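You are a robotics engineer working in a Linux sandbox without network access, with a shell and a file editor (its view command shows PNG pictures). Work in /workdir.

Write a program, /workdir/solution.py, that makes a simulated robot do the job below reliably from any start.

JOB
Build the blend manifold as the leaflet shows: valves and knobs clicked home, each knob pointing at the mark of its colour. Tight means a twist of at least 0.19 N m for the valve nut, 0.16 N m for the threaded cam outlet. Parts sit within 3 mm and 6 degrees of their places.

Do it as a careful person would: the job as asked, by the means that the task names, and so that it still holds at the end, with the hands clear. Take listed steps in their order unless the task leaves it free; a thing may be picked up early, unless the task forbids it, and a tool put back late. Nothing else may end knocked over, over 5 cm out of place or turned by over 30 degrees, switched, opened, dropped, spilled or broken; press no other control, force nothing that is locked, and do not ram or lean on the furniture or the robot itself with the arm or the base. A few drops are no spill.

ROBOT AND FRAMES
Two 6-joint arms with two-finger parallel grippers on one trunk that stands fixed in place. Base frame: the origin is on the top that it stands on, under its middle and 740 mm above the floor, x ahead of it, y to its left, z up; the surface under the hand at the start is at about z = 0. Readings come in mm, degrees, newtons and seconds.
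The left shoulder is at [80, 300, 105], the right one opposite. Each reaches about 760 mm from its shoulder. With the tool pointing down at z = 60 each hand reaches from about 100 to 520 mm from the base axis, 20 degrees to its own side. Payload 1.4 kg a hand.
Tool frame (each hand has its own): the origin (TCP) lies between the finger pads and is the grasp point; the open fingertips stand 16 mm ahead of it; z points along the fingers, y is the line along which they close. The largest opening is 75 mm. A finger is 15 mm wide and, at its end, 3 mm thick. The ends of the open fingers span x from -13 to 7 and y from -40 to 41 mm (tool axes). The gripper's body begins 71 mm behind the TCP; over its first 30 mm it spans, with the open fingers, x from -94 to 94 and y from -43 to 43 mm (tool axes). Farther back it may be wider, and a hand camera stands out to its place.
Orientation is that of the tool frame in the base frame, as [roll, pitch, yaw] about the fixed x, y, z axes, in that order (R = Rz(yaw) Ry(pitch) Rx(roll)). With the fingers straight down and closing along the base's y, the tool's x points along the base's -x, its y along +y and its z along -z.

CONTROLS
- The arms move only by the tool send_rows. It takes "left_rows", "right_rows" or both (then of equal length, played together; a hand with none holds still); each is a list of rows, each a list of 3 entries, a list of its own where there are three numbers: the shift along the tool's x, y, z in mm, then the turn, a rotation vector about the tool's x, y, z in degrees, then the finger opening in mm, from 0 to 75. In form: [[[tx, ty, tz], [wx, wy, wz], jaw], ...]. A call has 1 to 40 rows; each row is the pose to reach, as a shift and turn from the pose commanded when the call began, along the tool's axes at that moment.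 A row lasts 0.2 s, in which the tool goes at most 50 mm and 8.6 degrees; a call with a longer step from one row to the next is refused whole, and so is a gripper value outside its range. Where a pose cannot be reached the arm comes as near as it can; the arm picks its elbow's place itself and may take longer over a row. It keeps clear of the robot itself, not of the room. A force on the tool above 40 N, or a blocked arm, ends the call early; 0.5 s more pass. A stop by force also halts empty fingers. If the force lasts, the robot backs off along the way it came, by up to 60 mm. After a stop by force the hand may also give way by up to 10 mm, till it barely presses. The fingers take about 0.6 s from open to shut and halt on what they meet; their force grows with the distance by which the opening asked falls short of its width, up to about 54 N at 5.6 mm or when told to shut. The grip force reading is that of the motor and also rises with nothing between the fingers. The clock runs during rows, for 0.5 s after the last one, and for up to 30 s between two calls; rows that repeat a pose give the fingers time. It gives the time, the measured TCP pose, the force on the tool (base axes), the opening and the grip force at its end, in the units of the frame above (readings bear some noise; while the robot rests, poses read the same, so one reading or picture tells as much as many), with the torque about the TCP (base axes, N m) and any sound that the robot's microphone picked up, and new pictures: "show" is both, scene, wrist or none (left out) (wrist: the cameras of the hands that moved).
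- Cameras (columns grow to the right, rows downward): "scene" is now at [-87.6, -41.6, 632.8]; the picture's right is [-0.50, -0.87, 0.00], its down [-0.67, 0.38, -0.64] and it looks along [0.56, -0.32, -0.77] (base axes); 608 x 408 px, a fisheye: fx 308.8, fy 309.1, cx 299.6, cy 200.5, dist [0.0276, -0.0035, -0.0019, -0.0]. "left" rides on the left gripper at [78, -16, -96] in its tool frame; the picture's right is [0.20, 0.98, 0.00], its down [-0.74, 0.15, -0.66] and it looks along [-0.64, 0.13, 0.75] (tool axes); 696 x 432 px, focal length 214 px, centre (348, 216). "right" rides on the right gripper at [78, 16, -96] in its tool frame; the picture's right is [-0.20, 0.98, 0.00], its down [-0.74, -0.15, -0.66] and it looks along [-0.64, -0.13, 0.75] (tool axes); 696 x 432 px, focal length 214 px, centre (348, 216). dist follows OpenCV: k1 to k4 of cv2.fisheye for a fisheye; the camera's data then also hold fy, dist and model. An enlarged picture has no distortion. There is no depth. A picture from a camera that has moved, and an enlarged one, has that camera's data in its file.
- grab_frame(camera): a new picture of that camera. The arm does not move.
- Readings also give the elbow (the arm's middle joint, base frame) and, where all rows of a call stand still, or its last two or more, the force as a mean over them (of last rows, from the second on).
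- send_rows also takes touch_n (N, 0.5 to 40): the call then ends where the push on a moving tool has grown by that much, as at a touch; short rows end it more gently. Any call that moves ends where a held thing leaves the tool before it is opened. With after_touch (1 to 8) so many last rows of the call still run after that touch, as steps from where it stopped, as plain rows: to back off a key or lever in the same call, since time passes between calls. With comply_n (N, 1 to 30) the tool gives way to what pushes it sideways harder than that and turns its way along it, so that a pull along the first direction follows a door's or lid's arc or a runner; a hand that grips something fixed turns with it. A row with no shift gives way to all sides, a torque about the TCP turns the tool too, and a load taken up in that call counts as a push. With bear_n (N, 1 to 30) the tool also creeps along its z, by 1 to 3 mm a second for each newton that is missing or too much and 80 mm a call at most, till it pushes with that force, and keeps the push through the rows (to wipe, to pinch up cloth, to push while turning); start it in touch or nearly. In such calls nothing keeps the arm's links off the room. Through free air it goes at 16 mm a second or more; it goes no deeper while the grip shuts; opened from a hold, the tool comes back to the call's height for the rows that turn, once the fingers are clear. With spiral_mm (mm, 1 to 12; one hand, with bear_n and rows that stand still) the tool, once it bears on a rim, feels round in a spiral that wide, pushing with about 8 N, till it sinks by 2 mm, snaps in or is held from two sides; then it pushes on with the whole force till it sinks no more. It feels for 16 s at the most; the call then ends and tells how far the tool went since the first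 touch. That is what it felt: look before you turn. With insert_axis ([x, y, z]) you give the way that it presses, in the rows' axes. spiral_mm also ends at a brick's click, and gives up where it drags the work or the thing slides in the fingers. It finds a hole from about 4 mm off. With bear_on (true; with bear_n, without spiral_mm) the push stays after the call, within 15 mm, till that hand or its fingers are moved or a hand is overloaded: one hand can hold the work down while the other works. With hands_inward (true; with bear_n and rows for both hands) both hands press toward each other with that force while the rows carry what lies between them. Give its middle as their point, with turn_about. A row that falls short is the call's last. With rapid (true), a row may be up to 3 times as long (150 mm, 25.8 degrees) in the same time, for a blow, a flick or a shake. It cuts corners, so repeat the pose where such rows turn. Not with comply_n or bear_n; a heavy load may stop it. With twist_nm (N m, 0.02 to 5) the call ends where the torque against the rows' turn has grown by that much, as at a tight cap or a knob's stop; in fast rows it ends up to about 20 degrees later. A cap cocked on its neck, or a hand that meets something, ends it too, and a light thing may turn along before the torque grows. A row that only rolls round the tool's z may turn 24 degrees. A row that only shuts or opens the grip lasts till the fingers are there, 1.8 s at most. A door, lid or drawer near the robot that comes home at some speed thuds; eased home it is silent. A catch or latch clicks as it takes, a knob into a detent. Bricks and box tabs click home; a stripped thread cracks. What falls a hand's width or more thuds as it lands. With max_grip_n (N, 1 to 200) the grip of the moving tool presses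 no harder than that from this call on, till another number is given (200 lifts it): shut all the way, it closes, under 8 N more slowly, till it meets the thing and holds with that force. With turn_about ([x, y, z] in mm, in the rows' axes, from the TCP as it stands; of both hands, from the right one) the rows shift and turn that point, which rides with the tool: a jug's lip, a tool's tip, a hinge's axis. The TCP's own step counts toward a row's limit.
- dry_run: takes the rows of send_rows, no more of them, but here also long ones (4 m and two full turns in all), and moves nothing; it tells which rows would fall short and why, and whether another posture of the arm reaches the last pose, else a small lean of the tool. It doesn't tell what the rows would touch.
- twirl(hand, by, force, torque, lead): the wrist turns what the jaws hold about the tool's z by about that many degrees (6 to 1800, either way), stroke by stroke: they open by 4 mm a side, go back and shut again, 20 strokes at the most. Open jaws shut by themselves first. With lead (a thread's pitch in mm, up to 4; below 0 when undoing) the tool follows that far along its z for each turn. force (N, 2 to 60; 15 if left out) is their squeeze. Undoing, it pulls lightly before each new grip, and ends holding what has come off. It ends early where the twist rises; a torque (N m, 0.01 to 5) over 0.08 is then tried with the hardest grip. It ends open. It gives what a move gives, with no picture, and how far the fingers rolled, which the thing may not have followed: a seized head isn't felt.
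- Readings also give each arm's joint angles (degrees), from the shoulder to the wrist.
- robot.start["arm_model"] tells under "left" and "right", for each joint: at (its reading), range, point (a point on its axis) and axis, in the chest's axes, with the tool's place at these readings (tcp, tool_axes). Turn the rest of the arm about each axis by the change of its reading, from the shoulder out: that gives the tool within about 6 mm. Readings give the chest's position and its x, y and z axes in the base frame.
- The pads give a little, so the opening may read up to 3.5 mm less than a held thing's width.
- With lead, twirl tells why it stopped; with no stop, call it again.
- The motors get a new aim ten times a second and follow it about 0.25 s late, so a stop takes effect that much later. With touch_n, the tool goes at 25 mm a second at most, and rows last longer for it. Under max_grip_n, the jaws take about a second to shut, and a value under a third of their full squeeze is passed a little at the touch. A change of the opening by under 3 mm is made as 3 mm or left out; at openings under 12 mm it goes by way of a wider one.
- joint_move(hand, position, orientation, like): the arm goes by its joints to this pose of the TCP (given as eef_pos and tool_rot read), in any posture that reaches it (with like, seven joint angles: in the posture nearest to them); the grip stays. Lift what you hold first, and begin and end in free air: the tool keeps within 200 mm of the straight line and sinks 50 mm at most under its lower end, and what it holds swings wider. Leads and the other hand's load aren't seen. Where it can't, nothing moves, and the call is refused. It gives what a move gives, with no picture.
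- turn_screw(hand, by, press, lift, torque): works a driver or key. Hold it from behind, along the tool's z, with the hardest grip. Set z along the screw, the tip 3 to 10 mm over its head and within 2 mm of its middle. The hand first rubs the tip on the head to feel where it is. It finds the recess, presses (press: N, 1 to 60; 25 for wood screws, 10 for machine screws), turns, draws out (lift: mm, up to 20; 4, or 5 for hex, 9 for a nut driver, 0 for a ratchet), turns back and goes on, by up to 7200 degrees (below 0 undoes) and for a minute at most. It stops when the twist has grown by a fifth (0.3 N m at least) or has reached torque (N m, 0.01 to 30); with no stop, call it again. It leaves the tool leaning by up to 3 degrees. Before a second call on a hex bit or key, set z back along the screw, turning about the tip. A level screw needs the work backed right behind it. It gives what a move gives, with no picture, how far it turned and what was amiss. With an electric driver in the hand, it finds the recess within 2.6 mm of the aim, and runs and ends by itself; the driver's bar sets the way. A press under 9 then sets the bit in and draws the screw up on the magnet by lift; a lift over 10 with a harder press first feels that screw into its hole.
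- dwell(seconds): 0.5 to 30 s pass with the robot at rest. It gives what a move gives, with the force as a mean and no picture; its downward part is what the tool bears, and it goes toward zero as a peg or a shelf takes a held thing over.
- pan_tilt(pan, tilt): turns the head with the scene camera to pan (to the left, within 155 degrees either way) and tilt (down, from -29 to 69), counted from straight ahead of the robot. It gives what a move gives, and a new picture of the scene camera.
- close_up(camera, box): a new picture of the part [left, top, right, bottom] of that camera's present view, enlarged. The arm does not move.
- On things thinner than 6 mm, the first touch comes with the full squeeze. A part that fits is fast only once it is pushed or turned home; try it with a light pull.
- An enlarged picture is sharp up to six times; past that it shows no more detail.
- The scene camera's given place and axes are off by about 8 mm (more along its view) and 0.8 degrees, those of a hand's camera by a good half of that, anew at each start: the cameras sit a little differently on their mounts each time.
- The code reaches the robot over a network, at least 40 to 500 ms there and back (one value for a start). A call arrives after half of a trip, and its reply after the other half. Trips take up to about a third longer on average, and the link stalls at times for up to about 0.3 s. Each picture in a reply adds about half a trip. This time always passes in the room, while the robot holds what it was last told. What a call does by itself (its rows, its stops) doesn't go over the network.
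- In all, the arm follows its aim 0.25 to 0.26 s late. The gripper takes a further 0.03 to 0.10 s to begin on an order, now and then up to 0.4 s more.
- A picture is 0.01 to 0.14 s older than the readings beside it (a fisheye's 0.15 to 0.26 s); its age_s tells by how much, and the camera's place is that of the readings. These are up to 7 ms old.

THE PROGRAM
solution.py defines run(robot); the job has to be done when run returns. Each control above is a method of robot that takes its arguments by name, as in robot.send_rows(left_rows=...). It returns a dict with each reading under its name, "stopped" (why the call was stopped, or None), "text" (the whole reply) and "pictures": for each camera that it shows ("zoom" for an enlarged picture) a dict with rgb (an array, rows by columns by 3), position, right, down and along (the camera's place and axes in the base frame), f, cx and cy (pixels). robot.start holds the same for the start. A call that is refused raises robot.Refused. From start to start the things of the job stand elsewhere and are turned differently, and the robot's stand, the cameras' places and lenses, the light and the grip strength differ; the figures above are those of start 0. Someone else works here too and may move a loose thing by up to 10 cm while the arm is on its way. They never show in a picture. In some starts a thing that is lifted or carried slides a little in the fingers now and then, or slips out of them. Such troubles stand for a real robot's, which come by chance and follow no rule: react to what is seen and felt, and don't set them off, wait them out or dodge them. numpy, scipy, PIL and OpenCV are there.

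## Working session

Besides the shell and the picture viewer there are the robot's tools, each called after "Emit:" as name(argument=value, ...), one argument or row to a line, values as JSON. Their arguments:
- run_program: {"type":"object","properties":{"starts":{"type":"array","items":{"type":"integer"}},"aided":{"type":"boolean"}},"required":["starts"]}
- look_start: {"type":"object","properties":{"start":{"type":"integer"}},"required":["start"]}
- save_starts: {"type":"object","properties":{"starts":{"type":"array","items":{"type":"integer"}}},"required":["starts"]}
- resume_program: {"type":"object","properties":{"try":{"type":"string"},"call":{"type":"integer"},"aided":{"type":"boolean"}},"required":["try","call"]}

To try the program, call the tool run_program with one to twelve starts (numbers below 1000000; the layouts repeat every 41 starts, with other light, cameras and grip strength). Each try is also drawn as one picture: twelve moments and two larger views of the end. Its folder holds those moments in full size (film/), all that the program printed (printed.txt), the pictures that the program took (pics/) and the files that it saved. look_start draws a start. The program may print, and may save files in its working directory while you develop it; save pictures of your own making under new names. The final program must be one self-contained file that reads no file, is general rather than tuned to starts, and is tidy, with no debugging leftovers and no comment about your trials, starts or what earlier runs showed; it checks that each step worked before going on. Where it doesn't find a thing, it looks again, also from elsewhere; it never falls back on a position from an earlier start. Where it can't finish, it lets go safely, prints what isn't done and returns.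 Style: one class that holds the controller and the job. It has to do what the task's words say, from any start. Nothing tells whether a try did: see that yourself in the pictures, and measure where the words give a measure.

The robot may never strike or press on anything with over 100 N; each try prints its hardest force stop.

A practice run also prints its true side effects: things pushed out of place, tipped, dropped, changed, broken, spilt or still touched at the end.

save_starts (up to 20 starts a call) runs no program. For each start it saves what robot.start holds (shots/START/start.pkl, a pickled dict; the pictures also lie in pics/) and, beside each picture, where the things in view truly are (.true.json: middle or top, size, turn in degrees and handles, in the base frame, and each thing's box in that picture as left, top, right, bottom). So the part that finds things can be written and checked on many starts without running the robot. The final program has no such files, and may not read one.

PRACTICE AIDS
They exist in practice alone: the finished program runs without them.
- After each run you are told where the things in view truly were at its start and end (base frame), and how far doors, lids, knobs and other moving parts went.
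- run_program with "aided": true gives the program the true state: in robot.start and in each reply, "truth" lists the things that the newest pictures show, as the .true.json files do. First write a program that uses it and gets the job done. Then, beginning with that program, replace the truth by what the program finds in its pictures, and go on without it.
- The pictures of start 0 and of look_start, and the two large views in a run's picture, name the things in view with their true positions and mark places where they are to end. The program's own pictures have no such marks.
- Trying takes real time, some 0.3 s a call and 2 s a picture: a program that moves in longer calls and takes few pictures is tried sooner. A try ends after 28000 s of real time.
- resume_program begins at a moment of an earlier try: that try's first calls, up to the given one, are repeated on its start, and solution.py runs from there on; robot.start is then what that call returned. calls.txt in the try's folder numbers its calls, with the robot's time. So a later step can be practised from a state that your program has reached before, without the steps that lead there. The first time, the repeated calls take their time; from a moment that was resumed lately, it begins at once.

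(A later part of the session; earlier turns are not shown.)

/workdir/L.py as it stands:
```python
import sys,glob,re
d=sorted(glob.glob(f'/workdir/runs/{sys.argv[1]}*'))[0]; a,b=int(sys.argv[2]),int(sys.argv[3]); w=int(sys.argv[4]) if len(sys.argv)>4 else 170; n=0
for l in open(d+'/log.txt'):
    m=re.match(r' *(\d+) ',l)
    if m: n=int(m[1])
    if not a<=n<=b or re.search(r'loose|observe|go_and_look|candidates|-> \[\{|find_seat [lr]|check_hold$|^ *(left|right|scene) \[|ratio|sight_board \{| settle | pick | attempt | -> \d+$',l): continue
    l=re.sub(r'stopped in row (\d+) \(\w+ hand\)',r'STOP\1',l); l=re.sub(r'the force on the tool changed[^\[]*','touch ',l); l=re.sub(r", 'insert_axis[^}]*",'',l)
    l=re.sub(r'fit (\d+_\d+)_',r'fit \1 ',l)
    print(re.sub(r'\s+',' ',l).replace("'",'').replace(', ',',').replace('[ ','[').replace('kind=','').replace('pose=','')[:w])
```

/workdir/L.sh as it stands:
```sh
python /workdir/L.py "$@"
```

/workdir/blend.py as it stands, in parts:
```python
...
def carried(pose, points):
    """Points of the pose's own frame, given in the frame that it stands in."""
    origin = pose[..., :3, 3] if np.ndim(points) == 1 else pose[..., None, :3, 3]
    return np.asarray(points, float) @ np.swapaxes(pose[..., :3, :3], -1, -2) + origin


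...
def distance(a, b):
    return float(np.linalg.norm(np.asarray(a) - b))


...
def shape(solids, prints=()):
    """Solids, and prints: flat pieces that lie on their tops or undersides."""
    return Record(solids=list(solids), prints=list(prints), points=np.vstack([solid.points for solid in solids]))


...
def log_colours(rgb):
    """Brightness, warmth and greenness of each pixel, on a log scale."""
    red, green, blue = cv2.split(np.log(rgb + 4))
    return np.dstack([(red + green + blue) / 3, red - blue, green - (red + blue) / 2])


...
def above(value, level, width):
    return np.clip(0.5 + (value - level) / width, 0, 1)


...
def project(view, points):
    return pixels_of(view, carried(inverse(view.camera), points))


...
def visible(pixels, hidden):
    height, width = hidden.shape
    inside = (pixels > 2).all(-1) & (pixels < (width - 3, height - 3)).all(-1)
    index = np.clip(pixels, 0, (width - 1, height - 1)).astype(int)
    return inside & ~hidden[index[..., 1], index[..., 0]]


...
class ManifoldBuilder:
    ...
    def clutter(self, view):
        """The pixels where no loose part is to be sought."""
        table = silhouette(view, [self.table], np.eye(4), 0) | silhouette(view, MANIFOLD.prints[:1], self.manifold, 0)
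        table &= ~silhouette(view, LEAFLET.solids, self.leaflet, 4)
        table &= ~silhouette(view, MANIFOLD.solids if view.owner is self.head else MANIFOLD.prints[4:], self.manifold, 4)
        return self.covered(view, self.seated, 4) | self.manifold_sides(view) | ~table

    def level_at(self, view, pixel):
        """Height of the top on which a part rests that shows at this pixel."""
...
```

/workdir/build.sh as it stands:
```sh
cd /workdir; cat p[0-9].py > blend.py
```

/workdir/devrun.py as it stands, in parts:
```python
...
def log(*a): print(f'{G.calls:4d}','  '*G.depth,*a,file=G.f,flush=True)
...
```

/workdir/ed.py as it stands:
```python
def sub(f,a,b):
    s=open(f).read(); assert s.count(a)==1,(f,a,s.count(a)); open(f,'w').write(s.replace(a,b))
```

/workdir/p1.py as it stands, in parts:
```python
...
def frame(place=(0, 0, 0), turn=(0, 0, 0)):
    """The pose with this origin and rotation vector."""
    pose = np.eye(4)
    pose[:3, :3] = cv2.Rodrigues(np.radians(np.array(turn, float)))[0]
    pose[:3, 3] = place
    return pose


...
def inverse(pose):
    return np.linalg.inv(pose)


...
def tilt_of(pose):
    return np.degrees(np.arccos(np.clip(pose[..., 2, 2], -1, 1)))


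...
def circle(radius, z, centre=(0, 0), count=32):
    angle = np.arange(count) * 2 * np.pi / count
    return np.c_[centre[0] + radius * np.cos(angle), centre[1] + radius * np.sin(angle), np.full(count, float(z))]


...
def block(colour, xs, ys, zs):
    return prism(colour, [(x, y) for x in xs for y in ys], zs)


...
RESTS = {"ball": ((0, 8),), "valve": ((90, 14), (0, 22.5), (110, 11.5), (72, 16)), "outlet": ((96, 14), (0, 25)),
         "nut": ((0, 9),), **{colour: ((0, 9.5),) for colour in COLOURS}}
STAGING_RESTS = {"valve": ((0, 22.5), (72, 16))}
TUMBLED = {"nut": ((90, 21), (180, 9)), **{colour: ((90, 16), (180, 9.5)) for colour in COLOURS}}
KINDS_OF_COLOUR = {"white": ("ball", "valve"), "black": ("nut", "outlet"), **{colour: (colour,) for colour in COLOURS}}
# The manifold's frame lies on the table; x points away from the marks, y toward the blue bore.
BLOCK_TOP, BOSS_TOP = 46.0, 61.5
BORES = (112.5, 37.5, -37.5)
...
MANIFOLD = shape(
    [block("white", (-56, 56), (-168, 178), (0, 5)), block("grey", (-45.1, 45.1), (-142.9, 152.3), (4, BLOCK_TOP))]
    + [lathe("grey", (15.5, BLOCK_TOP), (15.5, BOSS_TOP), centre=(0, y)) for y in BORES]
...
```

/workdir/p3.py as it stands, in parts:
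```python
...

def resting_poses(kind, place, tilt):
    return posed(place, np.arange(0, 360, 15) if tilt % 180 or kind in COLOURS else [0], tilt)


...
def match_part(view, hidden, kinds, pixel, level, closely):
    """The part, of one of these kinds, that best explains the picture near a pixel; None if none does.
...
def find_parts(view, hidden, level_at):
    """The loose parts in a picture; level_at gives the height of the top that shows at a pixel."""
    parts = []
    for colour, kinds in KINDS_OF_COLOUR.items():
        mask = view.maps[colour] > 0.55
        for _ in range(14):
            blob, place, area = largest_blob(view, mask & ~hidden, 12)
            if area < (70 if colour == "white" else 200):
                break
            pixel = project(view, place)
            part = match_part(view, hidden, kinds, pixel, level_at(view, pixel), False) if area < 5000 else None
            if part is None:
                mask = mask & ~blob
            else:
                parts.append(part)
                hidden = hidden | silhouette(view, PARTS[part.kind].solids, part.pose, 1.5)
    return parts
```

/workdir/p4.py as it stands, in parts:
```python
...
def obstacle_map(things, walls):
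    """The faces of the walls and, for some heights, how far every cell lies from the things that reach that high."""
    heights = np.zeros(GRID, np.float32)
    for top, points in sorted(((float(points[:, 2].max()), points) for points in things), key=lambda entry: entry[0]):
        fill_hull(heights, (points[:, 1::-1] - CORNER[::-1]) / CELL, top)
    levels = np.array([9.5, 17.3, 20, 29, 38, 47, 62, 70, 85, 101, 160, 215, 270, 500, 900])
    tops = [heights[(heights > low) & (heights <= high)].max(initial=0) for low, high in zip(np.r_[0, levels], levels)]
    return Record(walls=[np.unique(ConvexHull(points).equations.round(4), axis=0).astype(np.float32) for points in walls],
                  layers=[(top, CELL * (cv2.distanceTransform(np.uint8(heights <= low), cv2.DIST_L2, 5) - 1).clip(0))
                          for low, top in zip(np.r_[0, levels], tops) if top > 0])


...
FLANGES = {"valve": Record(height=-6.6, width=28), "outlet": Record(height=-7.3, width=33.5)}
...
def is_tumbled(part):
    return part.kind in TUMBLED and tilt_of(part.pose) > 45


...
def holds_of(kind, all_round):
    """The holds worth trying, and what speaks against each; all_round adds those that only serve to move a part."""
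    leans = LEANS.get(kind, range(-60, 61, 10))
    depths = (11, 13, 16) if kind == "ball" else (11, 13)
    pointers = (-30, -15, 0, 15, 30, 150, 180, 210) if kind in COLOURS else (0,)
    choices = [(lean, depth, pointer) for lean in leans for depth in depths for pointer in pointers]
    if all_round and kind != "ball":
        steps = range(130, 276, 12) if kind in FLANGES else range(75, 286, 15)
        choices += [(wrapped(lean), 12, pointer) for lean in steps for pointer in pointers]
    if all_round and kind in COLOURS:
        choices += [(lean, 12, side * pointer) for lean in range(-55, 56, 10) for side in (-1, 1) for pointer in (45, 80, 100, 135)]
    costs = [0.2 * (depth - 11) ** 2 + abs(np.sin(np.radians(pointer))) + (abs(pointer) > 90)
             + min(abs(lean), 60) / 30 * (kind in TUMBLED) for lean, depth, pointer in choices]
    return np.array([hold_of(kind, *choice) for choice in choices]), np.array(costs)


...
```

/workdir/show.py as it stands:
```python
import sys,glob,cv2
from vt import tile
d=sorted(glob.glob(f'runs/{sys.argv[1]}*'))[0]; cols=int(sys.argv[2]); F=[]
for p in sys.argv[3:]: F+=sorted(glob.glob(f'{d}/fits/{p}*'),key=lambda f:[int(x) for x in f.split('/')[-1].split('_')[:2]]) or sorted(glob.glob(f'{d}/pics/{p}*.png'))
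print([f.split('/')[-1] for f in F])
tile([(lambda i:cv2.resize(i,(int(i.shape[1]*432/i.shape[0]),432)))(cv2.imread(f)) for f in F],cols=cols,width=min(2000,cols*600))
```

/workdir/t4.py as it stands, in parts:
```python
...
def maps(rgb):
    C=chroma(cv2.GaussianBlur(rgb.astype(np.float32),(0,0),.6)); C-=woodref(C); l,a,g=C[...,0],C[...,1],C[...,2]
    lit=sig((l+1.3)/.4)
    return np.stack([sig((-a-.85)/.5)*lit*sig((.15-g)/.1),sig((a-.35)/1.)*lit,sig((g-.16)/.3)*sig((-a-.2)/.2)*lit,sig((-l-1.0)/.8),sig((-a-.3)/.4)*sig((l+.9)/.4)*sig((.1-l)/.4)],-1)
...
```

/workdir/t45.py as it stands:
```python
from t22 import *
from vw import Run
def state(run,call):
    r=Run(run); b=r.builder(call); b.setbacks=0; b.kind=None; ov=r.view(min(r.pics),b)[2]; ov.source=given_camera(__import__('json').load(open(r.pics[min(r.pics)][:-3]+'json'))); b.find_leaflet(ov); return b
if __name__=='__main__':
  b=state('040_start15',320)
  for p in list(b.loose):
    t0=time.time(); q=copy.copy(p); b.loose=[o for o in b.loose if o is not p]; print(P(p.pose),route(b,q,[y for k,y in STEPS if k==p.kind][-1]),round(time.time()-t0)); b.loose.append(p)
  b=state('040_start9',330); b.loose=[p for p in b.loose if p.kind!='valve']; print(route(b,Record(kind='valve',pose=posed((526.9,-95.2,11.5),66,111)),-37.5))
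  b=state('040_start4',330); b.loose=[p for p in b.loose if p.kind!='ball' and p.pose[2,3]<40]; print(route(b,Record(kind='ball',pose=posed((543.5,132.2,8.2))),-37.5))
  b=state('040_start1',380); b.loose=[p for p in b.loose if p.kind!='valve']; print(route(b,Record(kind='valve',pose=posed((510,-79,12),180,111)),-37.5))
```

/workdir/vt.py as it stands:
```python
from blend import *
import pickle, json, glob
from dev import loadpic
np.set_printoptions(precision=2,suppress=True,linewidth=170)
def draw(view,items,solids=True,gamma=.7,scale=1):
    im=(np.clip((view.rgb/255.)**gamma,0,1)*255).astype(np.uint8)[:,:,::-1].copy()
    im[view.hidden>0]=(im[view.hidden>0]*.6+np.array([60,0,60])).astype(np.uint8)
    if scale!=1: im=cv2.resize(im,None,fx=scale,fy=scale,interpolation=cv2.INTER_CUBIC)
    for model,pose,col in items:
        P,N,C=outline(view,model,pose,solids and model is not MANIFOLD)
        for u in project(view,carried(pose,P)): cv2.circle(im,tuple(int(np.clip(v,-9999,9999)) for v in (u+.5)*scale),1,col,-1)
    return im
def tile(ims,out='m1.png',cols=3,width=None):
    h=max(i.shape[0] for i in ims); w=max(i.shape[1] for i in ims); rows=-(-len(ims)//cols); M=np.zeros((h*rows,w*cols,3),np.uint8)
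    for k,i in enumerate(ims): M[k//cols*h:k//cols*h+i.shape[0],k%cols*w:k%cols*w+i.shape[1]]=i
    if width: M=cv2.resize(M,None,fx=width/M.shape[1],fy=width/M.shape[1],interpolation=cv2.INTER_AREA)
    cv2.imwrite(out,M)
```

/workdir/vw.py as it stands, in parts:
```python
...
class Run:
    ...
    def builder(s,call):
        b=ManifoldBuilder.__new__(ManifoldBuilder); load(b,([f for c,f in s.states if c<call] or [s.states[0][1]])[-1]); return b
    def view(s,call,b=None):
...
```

View /workdir/m1.png

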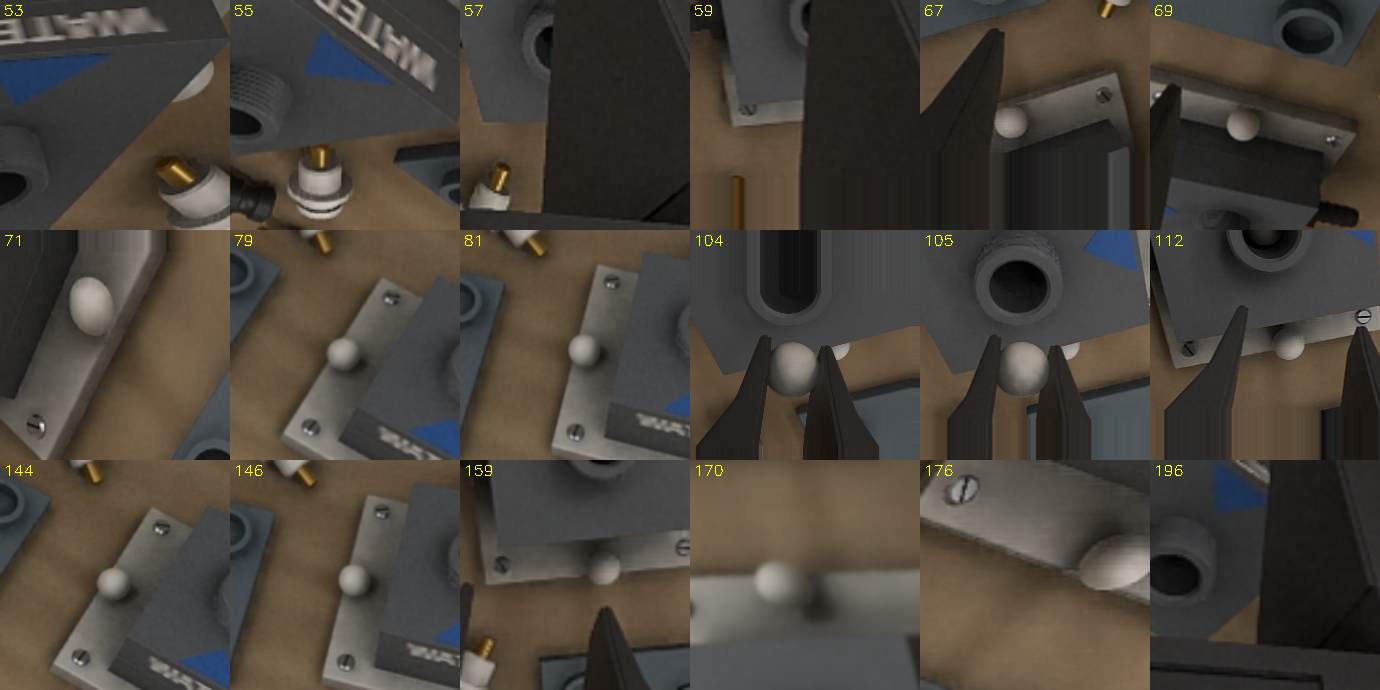

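```bash
cd /workdir && sh L.sh 043_start10 752 773 150 | grep -v "^ *[0-9]* fit" | head -40; echo; sh L.sh 043_start14 811 842 150 | cut -c1-150 | grep -v "match_part"; cat t46.py
```

```text
 752 -> {green [299. -140.5 90.1] t0 h179} 
 752 === STEP 12 (outlet,-110.2) t 1480.8 real 1735 
 752 bring outlet -110.20 None 
 753 . r 7 [256.1 -160.2 201.9] t15 r0 F [1.5,0.7,1.4] Tz 0.0 w 49.9 
 754 . r 23 [-68.4 -484.5 207.2] t16 r1 F [-1.5,-1.6,1.9] Tz -0.01 w 49.9 
 755 . r 9 [-273.3 -579.6 189.9] t20 r0 F [0.2,1.4,-0.4] Tz 0.01 w 49.9 
 769 plan {outlet [380. -36.2 14. ] t97 h-58} -110.20 
 769 plan {outlet [380. -36.2 14. ] t97 h-58} -110.20 True 
 769 inspect {outlet [380. -36.2 14. ] t97 h-58} right 
 770 . r 21 [213.9 -472.5 195. ] t15 r0 F [-0.7,0.8,-1.5] Tz 0.02 w 49.9 
 771 . r 16 [417.5 -58.2 108.1] t20 r15 F [-4.0,-2.2,-2.6] Tz 0.01 w 49.9 
 773 -> {outlet [378.4 -35.4 12.5] t97 h-59} 
 773 plan {outlet [378.4 -35.4 12.5] t97 h-59} -110.20 
 773 plan {outlet [378.4 -35.4 12.5] t97 h-59} -110.20 True 
 773 shove {outlet [378.4 -35.4 12.5] t97 h-59} 
 773 SETBACK there is no way to take the outlet to its seat 
 773 Setback: there is no way to take the outlet to its seat. 
 773 recover 

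 811 fit 0811_214 green examine s0.97 n 122 [-0.1 -37.5 90.4] t0 h180 d [-0.1 -0. 0.4] [-0.1 -0.1 -0.1] 
 811 fit 0811_215 green examine s0.97 n 122 [-0.2 -37.5 90.4] t0 h180 d [-0.2 -0. -5.6] [-0. -0.2 -0.1] 
 811 -> {green [298.5 -242.4 90.4] t0 h180} 
 811 === STEP 12 (outlet,-110.2) t 1633.6 real 1986 
 811 bring outlet -110.20 None 
 811 plan {outlet [373.1 -56.8 14.5] t97 h-96} -110.20 
 811 -> {hand=right hold=[-8.8 -0. 14.2] t110 h-0 stage=[400. 100. 14.] t96 h-90 cost=18.37} 
 811 inspect {outlet [373.1 -56.8 14.5] t97 h-96} right 
 812 . r 8 [390.8 -107.2 88.2] t14 r35 F [1.1,0.1,0.8] Tz 0.04 w 49.9 
 814 -> {outlet [373.1 -55.3 13.7] t96 h-94} 
 814 plan {outlet [373.1 -55.3 13.7] t96 h-94} -110.20 
 814 -> {hand=right hold=[-8.8 -0. 14.2] t110 h-0 stage=[120. 0. 14.] t96 h-45 cost=17.67} 
 815 . r 17 [385.5 -68.3 57.1] t30 r-58 F [0.3,-0.2,0.9] Tz -0.03 w 33.0 
 817 . r 3 [378.5 -69. 36.3] t30 r-58 F [3.2,1.4,-0.2] Tz -0.02 w 33.0 
 818 . r 9 {touch_n: 7} [372.7 -68.4 23.2] t30 r-58 F [4.4,0.1,3.2] Tz 0.02 w 33.0 
 819 . r 3 {max_grip_n: 200} [370. -68.5 24. ] t30 r-58 F [-2.1,-2.4,1.0] Tz 0.02 w 22.9 
 820 . r 4 [379.8 -68.1 56.4] t30 r-58 F [-3.0,-0.8,-1.2] Tz -0.02 w 22.9 
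 821 fit 0821_220 outlet check_hold s0.90 n 57 [-8.7 0.1 -15.2] t1 h-180 d [1.5 0.1 -2.1] [-0.1 -1.2 0. ] 
 821 set_down [120. 0. 14.] t96 h-45 
 822 . r 11 [131.4 -11.9 53.8] t27 r-65 F [1.5,2.7,0.6] Tz 0.0 w 22.9 
 823 fit 0823_221 outlet check_hold s0.90 n 57 [-8.3 0.1 -15.5] t0 h-180 d [0. 0. -0.1] [-0.1 0.1 0. ] 
 824 . r 3 [131.7 -11.9 32.7] t27 r-65 F [1.2,1.4,1.0] Tz -0.01 w 22.7 
 825 . r 10 {touch_n: 7} [131.8 -10.3 22.6] t27 r-65 F [-0.5,-1.4,0.1] Tz 0.0 w 22.7 STOP8: touch 
 826 . r 5 {touch_n: 12} [131.3 -10. 22.6] t28 r-65 F [-0.3,-2.1,1.8] Tz 0.01 w 22.7 STOP4: touch 
 826 let_go right 41.60 
 827 . r 3 [132.8 -9.7 22. ] t27 r-66 F [-0.5,-1.1,-0.5] Tz -0.04 w 41.8 
 828 . r 4 [133.5 -9.8 55.9] t26 r-66 F [0.0,-0.5,-0.4] Tz 0.0 w 41.8 
 828 -> {outlet [120. 0. 14.] t96 h-45} 
 828 plan {outlet [120. 0. 14.] t96 h-45} -110.20 
 828 -> {hand=right hold=[-7.6 -0. 17.4] t130 h-0 stage=None cost=5.81} 
 828 inspect {outlet [120. 0. 14.] t96 h-45} right 
 829 . r 9 [169.6 21.5 80.6] t14 r-35 F [0.1,0.0,0.5] Tz 0.03 w 41.8 
 830 fit 0830_222 other sight_board s0.70 n 324 [237.3 85.6 -0.1] t1 h-3 d [0.8 -4.5 -0.1] [-0.2 -0.5 -0.2] 
 831 -> {outlet [123.5 1.8 13.5] t98 h-47} 
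 831 plan {outlet [123.5 1.8 13.5] t98 h-47} -110.20 
 831 -> {hand=right hold=[-7.6 -0. 19.4] t130 h-0 stage=None cost=7.51} 
 832 . r 12 [138.1 -13.6 53.9] t47 r-73 F [2.1,1.7,0.1] Tz -0.02 w 41.8 
 834 . r 3 [138. -13. 40.7] t47 r-72 F [-0.3,-0.1,2.0] Tz 0.0 w 41.8 
 835 . r 10 {touch_n: 7} [138.4 -12.2 24.6] t47 r-72 F [-0.6,-1.0,1.4] Tz -0.03 w 41.8 
 836 . r 3 {max_grip_n: 200} [137.6 -12. 24.2] t47 r-72 F [1.4,0.5,2.3] Tz 0.01 w 22.4 
 837 . r 4 [137.9 -12. 57.5] t47 r-73 F [-0.6,0.7,-2.6] Tz 0.02 w 22.4 
 838 fit 0838_226 outlet check_hold s0.92 n 57 [-11.6 0. -18.4] t2 h-180 d [-0.6 0. 0.8] [-0.1 -2.2 0. ] 
 838 insert -110.20 
 839 . r 25 [152.2 -23.9 112.9] t47 r-67 F [-0.5,0.2,1.0] Tz 0.01 w 0.0 STOP4: the held thing left the tool; the comma 
 839 SETBACK the outlet slipped in the fingers 
 839 Setback: the outlet slipped in the fingers. 
 839 recover 
 840 . r 3 [153. -24.1 112.8] t47 r-67 F [-0.4,0.0,0.1] Tz -0.01 w 9.9 
 841 . r 4 [154.1 -22.6 146.9] t47 r-67 F [-1.6,-1.0,-2.0] Tz -0.03 w 9.9 
 841 examine outlet -110.20 
 842 . r 17 [270.2 -278.8 127.7] t39 r-42 F [1.0,-1.3,0.1] Tz 0.01 w 9.9 
from t45 import *
def diag(b,part,leans,hands=None,pointer=0):
    ob=b.obstacles(part)
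    for h in hands or b.hands:
        for lean in leans:
            H=hold_of(part.kind,lean,12,pointer); T=part.pose@spins_of(part.kind)@inverse(H); q=joints_for(h,T); reach=np.minimum(joint_room(q),joint_room(joints_for(h,backed_off(T,35))))
            ok=(abs(T[:,2,1])<.57)&(tilt_of(T)>100)&(reach>-50)
            if not ok.any(): continue
            room=room_for(ob,h,q[ok],width_of(part.kind,H)+9); i=np.argmax(np.minimum(reach[ok]-3,room+1)); pts,mg=hand_points(h.side,26); w=room_at(ob,carried(T[ok][i],pts))-mg
            print(h.name,lean,'tilt',round(180-tilt_of(T[ok][i])),'reach',reach[ok][i].round(1),q[ok][i].round(),'room',room[i].round(1),pts[w.argmin()].round(),carried(T[ok][i],pts[w.argmin()]).round())
if __name__=='__main__':
    b=state('040_start1',380); b.loose=[p for p in b.loose if p.kind!='valve']; print(P(b.leaflet),P(b.manifold)); diag(b,Record(kind='valve',pose=posed((510,-79,12),180,111)),(60,70,80,90,100,110),b.hands[1:])
    b=fake(24); p=[p for p in b.loose if p.kind=='blue'][0]; print(P(p.pose))
    for pointer in (0,80,180,-80): diag(b,p,(45,50,55),b.hands[1:],pointer)
    p.kind='nut'; diag(b,p,(40,45,50,55,60),b.hands[1:])
```

```bash
cd /workdir && sh L.sh 043_start14 975 1040 150 | grep -v "sight_board\|find_seat\| \. [rl] [0-9]* \[" | tail -22; python show.py 043_start14 3 $(ls runs/043_start14/fits | grep -E "^(103[0-9]|108[0-4])_.*outlet" | cut -d_ -f1,2 | head -4) $(ls runs/043_start10/fits >/dev/null); cp m1.png m2.png; python show.py 043_start10 2 $(ls runs/043_start10/fits | grep -E "^07[5-7].*outlet" | cut -d_ -f1,2 | head -2); python - <<'E'
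import cv2,numpy as np
a=cv2.imread('/workdir/m1.png'); b=cv2.imread('/workdir/m2.png'); W=1400
cv2.imwrite('/workdir/m1.png',np.vstack([cv2.resize(x,(W,x.shape[0]*W//x.shape[1])) for x in (a,b)]))
E
```

```text
 976 examine outlet -110.20 
 979 bring outlet -110.20 None 
1025 plan {outlet [168.6 -27.7 25. ] t0 h0} -110.20 
1025 -> {hand=right hold=[-1.5 -0. 19.3] t170 h-0 stage=None cost=2.10} 
1025 inspect {outlet [168.6 -27.7 25. ] t0 h0} right 
1032 fit 1032_237 nut match_part s0.28 n 43 [169.9 -20.9 21.2] t86 h-178 d [0.2 2.8 0.2] [-1.7 -4.3 0.1] 
1032 fit 1032_238 outlet match_part s0.43 n 70 [174.9 -15.3 14.1] t102 h70 d [1.6 2.4 0.1] [4.5 5.6 -0.9] 
1032 fit 1032_239 outlet match_part s0.63 n 71 [168.8 -26.6 23.6] t1 h5 d [0.3 -0.1 -1.4] [0.7 -0. 5.1] 
1032 -> {outlet [168.8 -26.6 23.6] t0 h0} 
1032 plan {outlet [168.8 -26.6 23.6] t0 h0} -110.20 
1032 -> {hand=right hold=[1.5 -0. 19.4] t170 h-180 stage=None cost=0.35} 
1036 . r 10 {touch_n: 7} [165.3 -25.2 45.4] t10 r93 F [-0.5,-0.1,1.3] Tz 0.03 w 42.0 
1037 . r 3 {max_grip_n: 200} [164.3 -25.2 45.4] t10 r93 F [-1.0,-2.1,1.7] Tz 0.01 w 31.7 
1037 SETBACK the fingers did not shut on the outlet 
1037 Setback: the fingers did not shut on the outlet. 
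1037 recover 
1039 examine outlet -110.20 
['1032_238_outlet.jpg', '1032_239_outlet.jpg', '1034_240_outlet.jpg', '1081_246_outlet.jpg']
['0773_209_outlet.jpg']
```

View /workdir/m1.png

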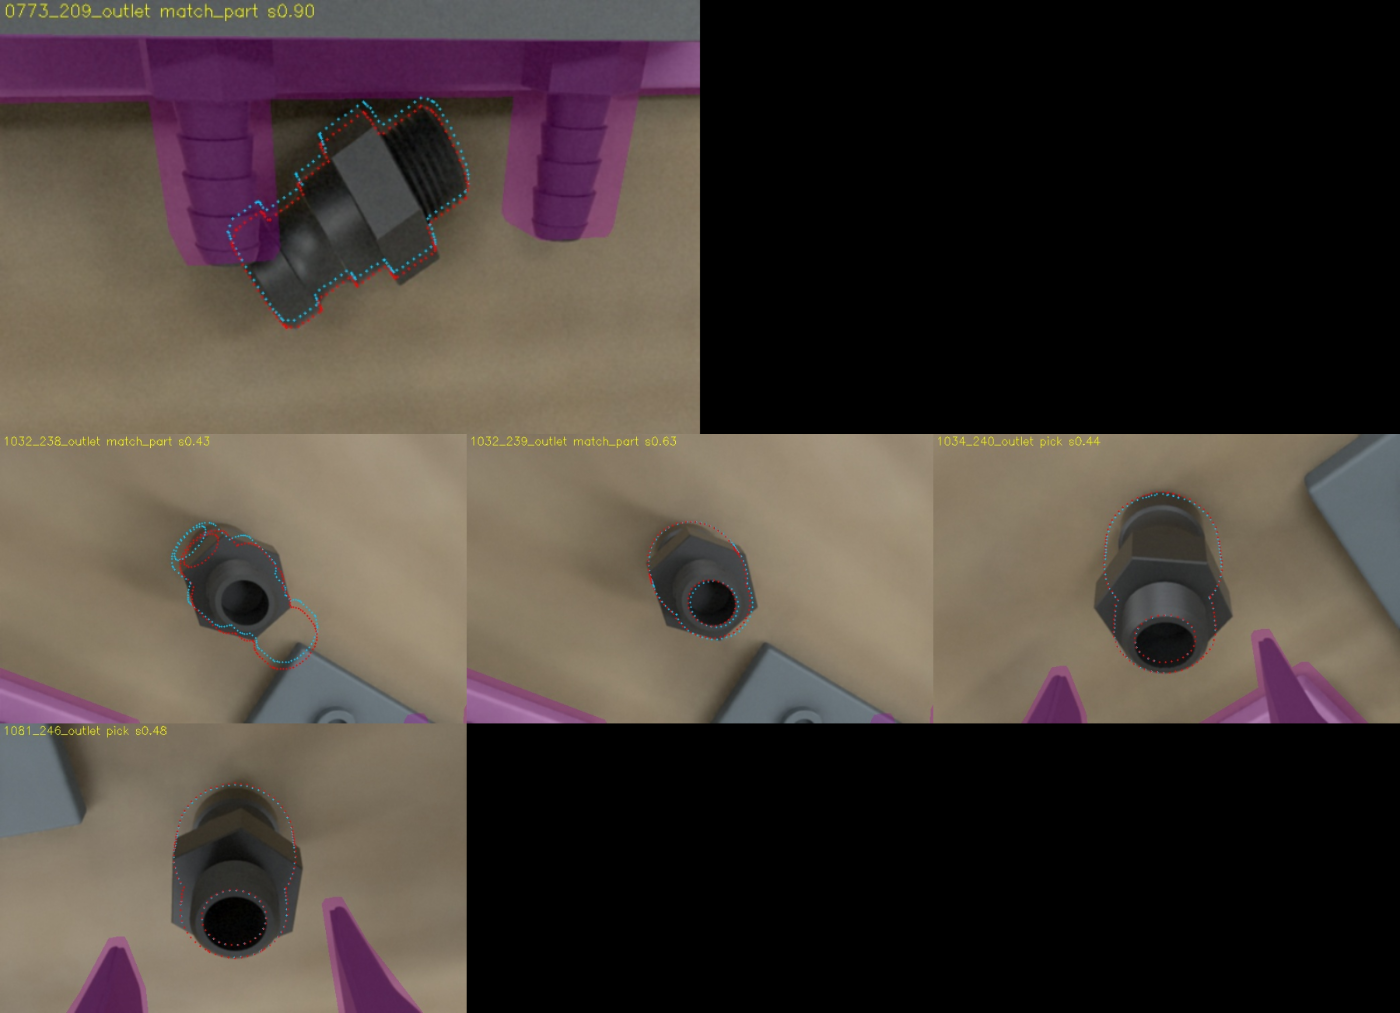

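```bash
cd /workdir && python - <<'E'
from vw import *
r=Run('043_start14'); ims=[]; spot=np.array([168.8,-26.6,25])
for c in sorted(r.pics):
    if 845<c<975:
        b,h,v=r.view(c); u=project(v,spot); d=distance(v.camera[:3,3],spot)
        if 5<u[0]<v.rgb.shape[1]-5 and 5<u[1]<v.rgb.shape[0]-5 and len(ims)<6:
            s=v.f/d; k=int(55*s); hid=b.clutter(v); im=(np.clip((v.rgb/255.)**.7,0,1)*255).astype(np.uint8)[:,:,::-1].copy(); im[hid]=(im[hid]*.7+np.array([50,0,50])).astype(np.uint8)
            m=np.dstack([np.uint8(v.maps['black'].clip(0,1)*255)]*3)
            col=np.vstack([cv2.resize(cv2.getRectSubPix(x,(2*k,2*k),tuple(map(float,u))),(230,230)) for x in (im,m)]); cv2.putText(col,f'{c} d{d:.0f}',(3,15),0,.5,(0,255,255),1); ims.append(col)
top=np.hstack(ims+[ims[0]*0]*(6-len(ims)))
r=Run('043_start19'); row=[]
for c in (69,159):
    b,h,v=r.view(c); im=(np.clip((v.rgb/255.)**.7,0,1)*255).astype(np.uint8)[:,:,::-1].copy()
    for z,col in ((0,(0,255,0)),(5,(255,200,0)),(10,(0,0,255))):
        cv2.polylines(im,[np.int32(project(v,carried(b.manifold,[(-56,100,z),(-56,178,z),(56,178,z),(56,100,z)]))*16)],False,col,1,16,4)
    u=project(v,carried(b.manifold,np.array([0,170,10.]))); k=int(75*v.f/distance(v.camera[:3,3],carried(b.manifold,np.array([0,170,10.]))))
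    row.append(cv2.resize(cv2.getRectSubPix(im,(2*k,int(1.2*k)),tuple(map(float,u))),(690,414)))
cv2.imwrite('m1.png',np.vstack([top,np.hstack(row)]))
E
```

```text
(no output)
```

View /workdir/m1.png

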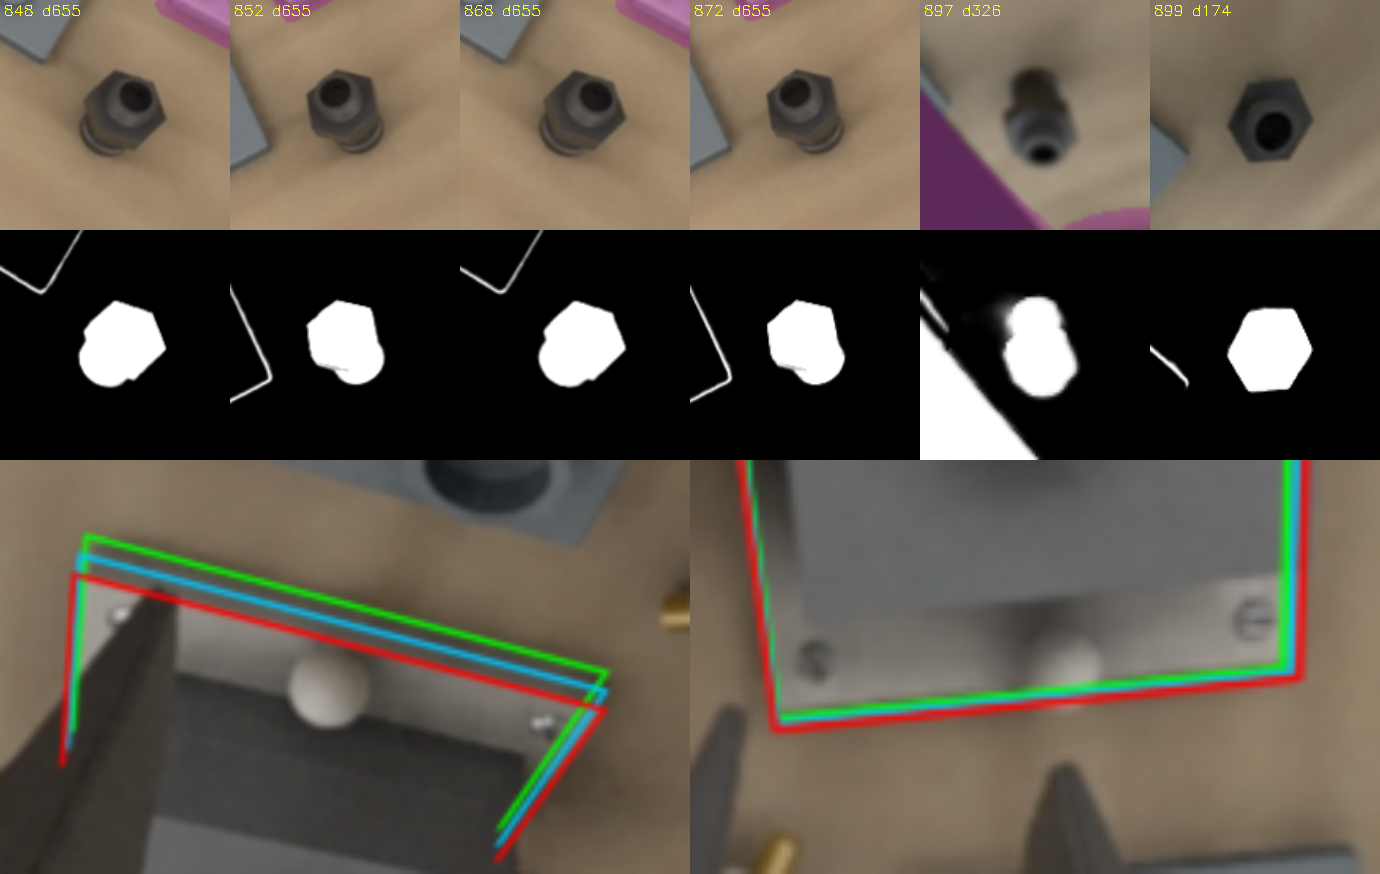

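```bash
cd /workdir && python - <<'E'
from ed import sub
sub('p1.py','''TUMBLED = {"nut": ((90, 21), (180, 9)), **''','''TUMBLED = {"nut": ((90, 21), (180, 9)), "outlet": ((180, 25),), **''')
sub('p1.py','BLOCK_TOP, BOSS_TOP = 46.0, 61.5','PLATE_TOP, BLOCK_TOP, BOSS_TOP = 10.0, 46.0, 61.5')
sub('p1.py','''(-168, 178), (0, 5)), block("grey", (-45.1, 45.1), (-142.9, 152.3), (4, BLOCK_TOP))]''','''(-168, 178), (0, PLATE_TOP)), block("grey", (-45.1, 45.1), (-142.9, 152.3), (PLATE_TOP, BLOCK_TOP))]''')
sub('p4.py','levels = np.array([9.5, 17.3,','levels = np.array([9.5, 11, 17.3,')
sub('p4.py','''    return part.kind in TUMBLED and tilt_of(part.pose) > 45
''','''    return min(abs(tilt_of(part.pose) - tilt) for tilt, _ in RESTS[part.kind]) > 45
''')
sub('p4.py','/ 30 * (kind in TUMBLED)','/ 30 * (kind not in FLANGES)')
sub('p3.py','''            pixel = project(view, place)
            part = match_part(view, hidden, kinds, pixel, level_at(view, pixel), False) if area < 5000 else None
''','''            pixel, part = project(view, place), None
            for closely in (False, True):
                if part is None and area < 5000:
                    part = match_part(view, hidden, kinds, pixel, level_at(view, pixel), closely)
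''')
sub('p3.py','''def resting_poses(''','''def ball_on_plate(view, manifold):
    """Pose of a ball on the manifold's plate, or None. The two are alike in colour, so it goes by the round edge."""
    x, y = np.mgrid[-59:60:1.2, -171:182:1.2]
    is_beside = (abs(x) > 50) | (y < -147) | (y > 157)
    centres = carried(manifold, np.c_[x[is_beside], y[is_beside], np.full(is_beside.sum(), PLATE_TOP + 8)])
    sights = centres - view.camera[:3, 3]
    sideways = np.cross(sights, view.camera[:3, 1])
    axes = np.stack([sideways, np.cross(sights, sideways)], 1)
    rays = circle(1, 0, count=24)[:, :2] @ (axes / np.linalg.norm(axes, axis=2, keepdims=True))
    core, inner, outer = (project(view, centres[:, None] + radius * rays).astype(np.float32) for radius in (3.5, 6.8, 9.2))
    inside, outside = (cv2.remap(np.log(view.rgb + 4), ring, None, cv2.INTER_LINEAR) for ring in (inner, outer))
    contrast = abs(inside - outside).max(2).clip(0, 0.12) / 0.12 * visible(outer, view.hidden)
    merits = contrast.mean(1) * above(cv2.remap(view.maps["white"], core, None, cv2.INTER_LINEAR).mean(1), 0.35, 0.3)
    view.merit = merits.max(), carried(inverse(manifold), centres[np.argmax(merits)])
    return frame(centres[np.argmax(merits)]) if merits.max() > 0.8 else None


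def resting_poses(''')
E
sh build.sh; cat > t52.py <<'E'
from vw import *
import sys
for name,lo,hi in (('043_start19',77,222),('043_start14',77,200),('043_start10',77,160),('043_start22',77,200),('043_start16',77,200)):
    r=Run(name); out=[]; t=0;n=0
    for c in sorted(r.pics):
        if lo<c<hi:
            b,h,v=r.view(c); t0=time.time(); ball_on_plate(v,b.manifold); t+=time.time()-t0;n+=1; m,p=v.merit
            good=name.endswith('19') and np.hypot(p[0]+3,p[1]-173)<7
            if m>.62 or good: out.append(f'{c}:{m:.2f}'+('*' if good else str(p[:2].round().astype(int))))
    print(name,f'{t/n:.2f}s',*out)
E
python t52.py
```

```text
043_start19 0.05s 79:1.00* 81:1.00* 83:0.89[ -57 -158] 85:1.00* 87:0.87[ -59 -164] 89:0.90[ -57 -163] 91:0.73[  42 -165] 104:0.87[ 19 173] 105:0.87[ 18 171] 112:0.99* 113:0.65[ 54 146] 126:0.96[ 59 -28] 127:0.99[ 60 -27] 144:1.00* 146:1.00* 148:0.87[ -57 -158] 150:1.00* 152:0.88[ -59 -164] 154:0.87[ -57 -165] 156:0.71[  42 -165] 159:1.00* 164:0.89[  50 -155] 166:0.87[  59 -139] 168:0.91[  54 -158] 170:1.00* 176:1.00* 181:0.81[  51 -149] 183:0.87* 185:0.87[ -59 -166] 187:0.85[  42 -169] 196:0.85[ -55 -142] 208:0.84[-52 170] 214:0.72[ 54 175] 220:0.94*
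043_start14 0.05s 82:0.87[-54 170] 84:0.91[-54 170] 86:0.88[-55 171] 88:0.88[ -55 -154] 90:0.87[ -55 -154] 92:0.88[ -55 -155] 94:0.84[ -42 -155] 108:0.87[ 53 155] 116:0.91[ 48 165] 117:0.82[-46 165] 135:0.83[57 21] 136:0.89[57 22] 149:0.95[ 51 147] 160:0.96[ 55 -51] 161:0.96[ 54 -51] 186:0.73[ -29 -171] 196:0.86[-43 176]
043_start10 0.05s 80:0.90[-54 171] 82:0.87[-54 172] 84:0.87[ -53 -158] 86:0.88[ -52 -157] 88:0.90[ -52 -160] 90:0.87[ -49 -158] 92:0.74[  31 -158] 95:0.88[ -53 -141] 96:0.78[-57  21] 107:0.99[ 18 170] 108:1.00[ 18 170] 119:0.94[ 50 167] 120:0.70[-47 165] 134:0.93[ 60 -37] 135:0.95[ 60 -35] 148:0.91[ 51 179]
043_start22 0.05s 82:0.89[-53 170] 84:0.91[-51 173] 86:0.90[-57 176] 88:0.89[ -55 -152] 90:0.87[ -43 -152] 92:0.91[ -42 -154] 95:0.88[ 49 167] 96:0.88[ 49 169] 105:0.83[60 98] 106:0.87[60 98] 114:0.95[ 48 163] 115:0.81[ 47 163] 117:0.92[ 49 166] 127:0.71[60 21] 128:0.78[60 21] 140:0.88[ -54 -143] 151:0.92[ 56 -50] 152:0.91[ 56 -50] 190:0.98[ 54 173]
043_start16 0.04s 80:0.96[-30 179] 82:0.98[-27 178] 84:0.87[ -57 -155] 86:1.00[-23 173] 88:0.66[ -59 -164] 90:0.87[ -55 -159] 92:0.87[ -55 -158] 107:1.00[-21 177] 117:0.99[-21 177] 118:0.98[-22 176] 120:0.95[ 54 166] 132:0.87[ -51 -137] 149:0.98[-29 177] 151:0.99[-27 178] 153:0.88[ -54 -155] 155:0.97[-23 173] 159:0.89[ -55 -159] 161:0.87[ -55 -158] 165:0.97[-10 179] 166:0.96[-18 178] 176:0.79[-53  -8]
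```

```bash
cd /workdir && python - <<'E'
from ed import sub
sub('p3.py','count=24)[:, :2]','count=40)[:, :2]')
sub('p3.py','''    core, inner, outer = (project(view, centres[:, None] + radius * rays).astype(np.float32) for radius in (3.5, 6.8, 9.2))
    inside, outside = (cv2.remap(np.log(view.rgb + 4), ring, None, cv2.INTER_LINEAR) for ring in (inner, outer))
    contrast = abs(inside - outside).max(2).clip(0, 0.12) / 0.12 * visible(outer, view.hidden)
    merits = contrast.mean(1) * above(cv2.remap(view.maps["white"], core, None, cv2.INTER_LINEAR).mean(1), 0.35, 0.3)
''','''    core, inner, outer = (project(view, centres[:, None] + radius * rays).astype(np.float32) for radius in (3.5, 7, 9))
    inside, outside = (cv2.remap(np.log(view.rgb + 4), ring, None, cv2.INTER_LINEAR) for ring in (inner, outer))
    across = abs(inside - outside).max(2)
    along = abs(np.roll(inside + outside, 1, 1) - np.roll(inside + outside, -1, 1)).max(2) / 2
    merits = (across / np.hypot(across, 1.5 * along + 0.02) * visible(outer, hidden)).mean(1)
    merits *= cv2.remap(view.maps["white"], core, None, cv2.INTER_LINEAR).mean(1) > 0.35
''')
sub('p3.py','def ball_on_plate(view, manifold):','def ball_on_plate(view, hidden, manifold):')
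sub('t52.py','ball_on_plate(v,b.manifold)','ball_on_plate(v,v.hidden,b.manifold)')
E
sh build.sh; python t52.py
```

```text
043_start19 0.11s 79:0.86* 81:0.86* 83:0.71[ -51 -158] 85:0.86* 87:0.67[ -54 -164] 89:0.71[ -49 -161] 104:0.81[ 18 171] 105:0.80[ 18 171] 112:0.75* 126:0.84[ 60 -29] 127:0.85[ 60 -28] 144:0.86* 146:0.88* 148:0.66[ -49 -158] 150:0.84* 152:0.68[ -52 -163] 154:0.65[ -49 -161] 159:0.83* 164:0.75[ -46 -158] 166:0.71[ -35 -163] 168:0.70[  53 -158] 170:0.73* 176:0.85* 183:0.78* 185:0.72[ -58 -166] 187:0.65[  42 -169] 196:0.70[ -53 -143] 208:0.64[-51 170] 220:0.76*
043_start14 0.11s 82:0.65[-52 170] 84:0.68[-52 170] 86:0.67[ -53 -148] 88:0.66[-53 169] 90:0.70[ -47 -154] 92:0.66[ -49 -155] 94:0.66[ -47 -154] 108:0.65[-45 164] 116:0.62[-46 165] 135:0.77[56 22] 136:0.86[57 22] 149:0.73[ 50 164] 160:0.88[ 56 -51] 161:0.83[ 54 -51] 196:0.67[-45 173]
043_start10 0.11s 80:0.68[ 37 161] 82:0.71[ 38 163] 84:0.67[ -52 -158] 86:0.70[ -45 -155] 88:0.65[ -49 -160] 90:0.70[ -43 -158] 95:0.66[ -54 -141] 107:0.86[ 18 170] 108:0.86[ 18 170] 119:0.65[ 45 165] 134:0.82[ 59 -34] 135:0.84[ 60 -35] 148:0.65[ 48 181]
043_start22 0.11s 82:0.68[ 42 164] 84:0.73[-51 172] 86:0.69[-51 171] 88:0.69[ -45 -152] 90:0.70[ -46 -152] 92:0.73[ -45 -153] 95:0.67[ 48 163] 96:0.65[ 47 161] 105:0.79[60 98] 106:0.77[60 98] 114:0.72[ 48 163] 115:0.71[ 47 163] 117:0.69[ 47 167] 128:0.62[60 21] 140:0.73[ -53 -145] 151:0.81[ 56 -50] 152:0.79[ 56 -50] 190:0.66[ 51 181]
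043_start16 0.11s 80:0.67[-57 171] 82:0.73[-23 175] 84:0.64[ -53 -155] 86:0.72[-23 173] 90:0.70[ -46 -159] 92:0.67[ -48 -158] 107:0.71[-15 176] 117:0.73[ 48 167] 118:0.73[-19 175] 120:0.68[ 51 176] 132:0.67[ -51 -139] 149:0.71[-57 171] 151:0.75[-53 170] 153:0.68[ -48 -155] 155:0.77[-23 173] 159:0.70[ -46 -158] 161:0.70[ -48 -158] 165:0.69[-41 161] 166:0.71[-16 173]
```

```bash
cd /workdir && python - <<'E'
from vw import *
r=Run('043_start19'); ims=[]
for c in (79,112,159,69):
    b,h,v=r.view(c); b=r.builder(139); ball=carried(b.manifold,np.array([-3,173,18.])); u=project(v,ball); k=int(62*v.f/distance(v.camera[:3,3],ball))
    L=log_colours(cv2.GaussianBlur(v.rgb,(0,0),1.2))-h.wood if v.camera[2,3]<600 else log_colours(cv2.GaussianBlur(v.rgb,(0,0),1.2))-b.head.wood
    col=[np.uint8(np.clip(x,0,255)) for x in (v.rgb[:,:,::-1]*1.2,np.dstack([(L[...,1]+.6)*700]*3),np.dstack([(L[...,0]+.8)*160]*3))]
    ims.append(np.vstack([cv2.resize(cv2.getRectSubPix(x,(2*k,int(1.4*k)),tuple(map(float,u))),(345,240)) for x in col]))
cv2.imwrite('m1.png',np.hstack(ims))
E
```

```text
(no output)
```

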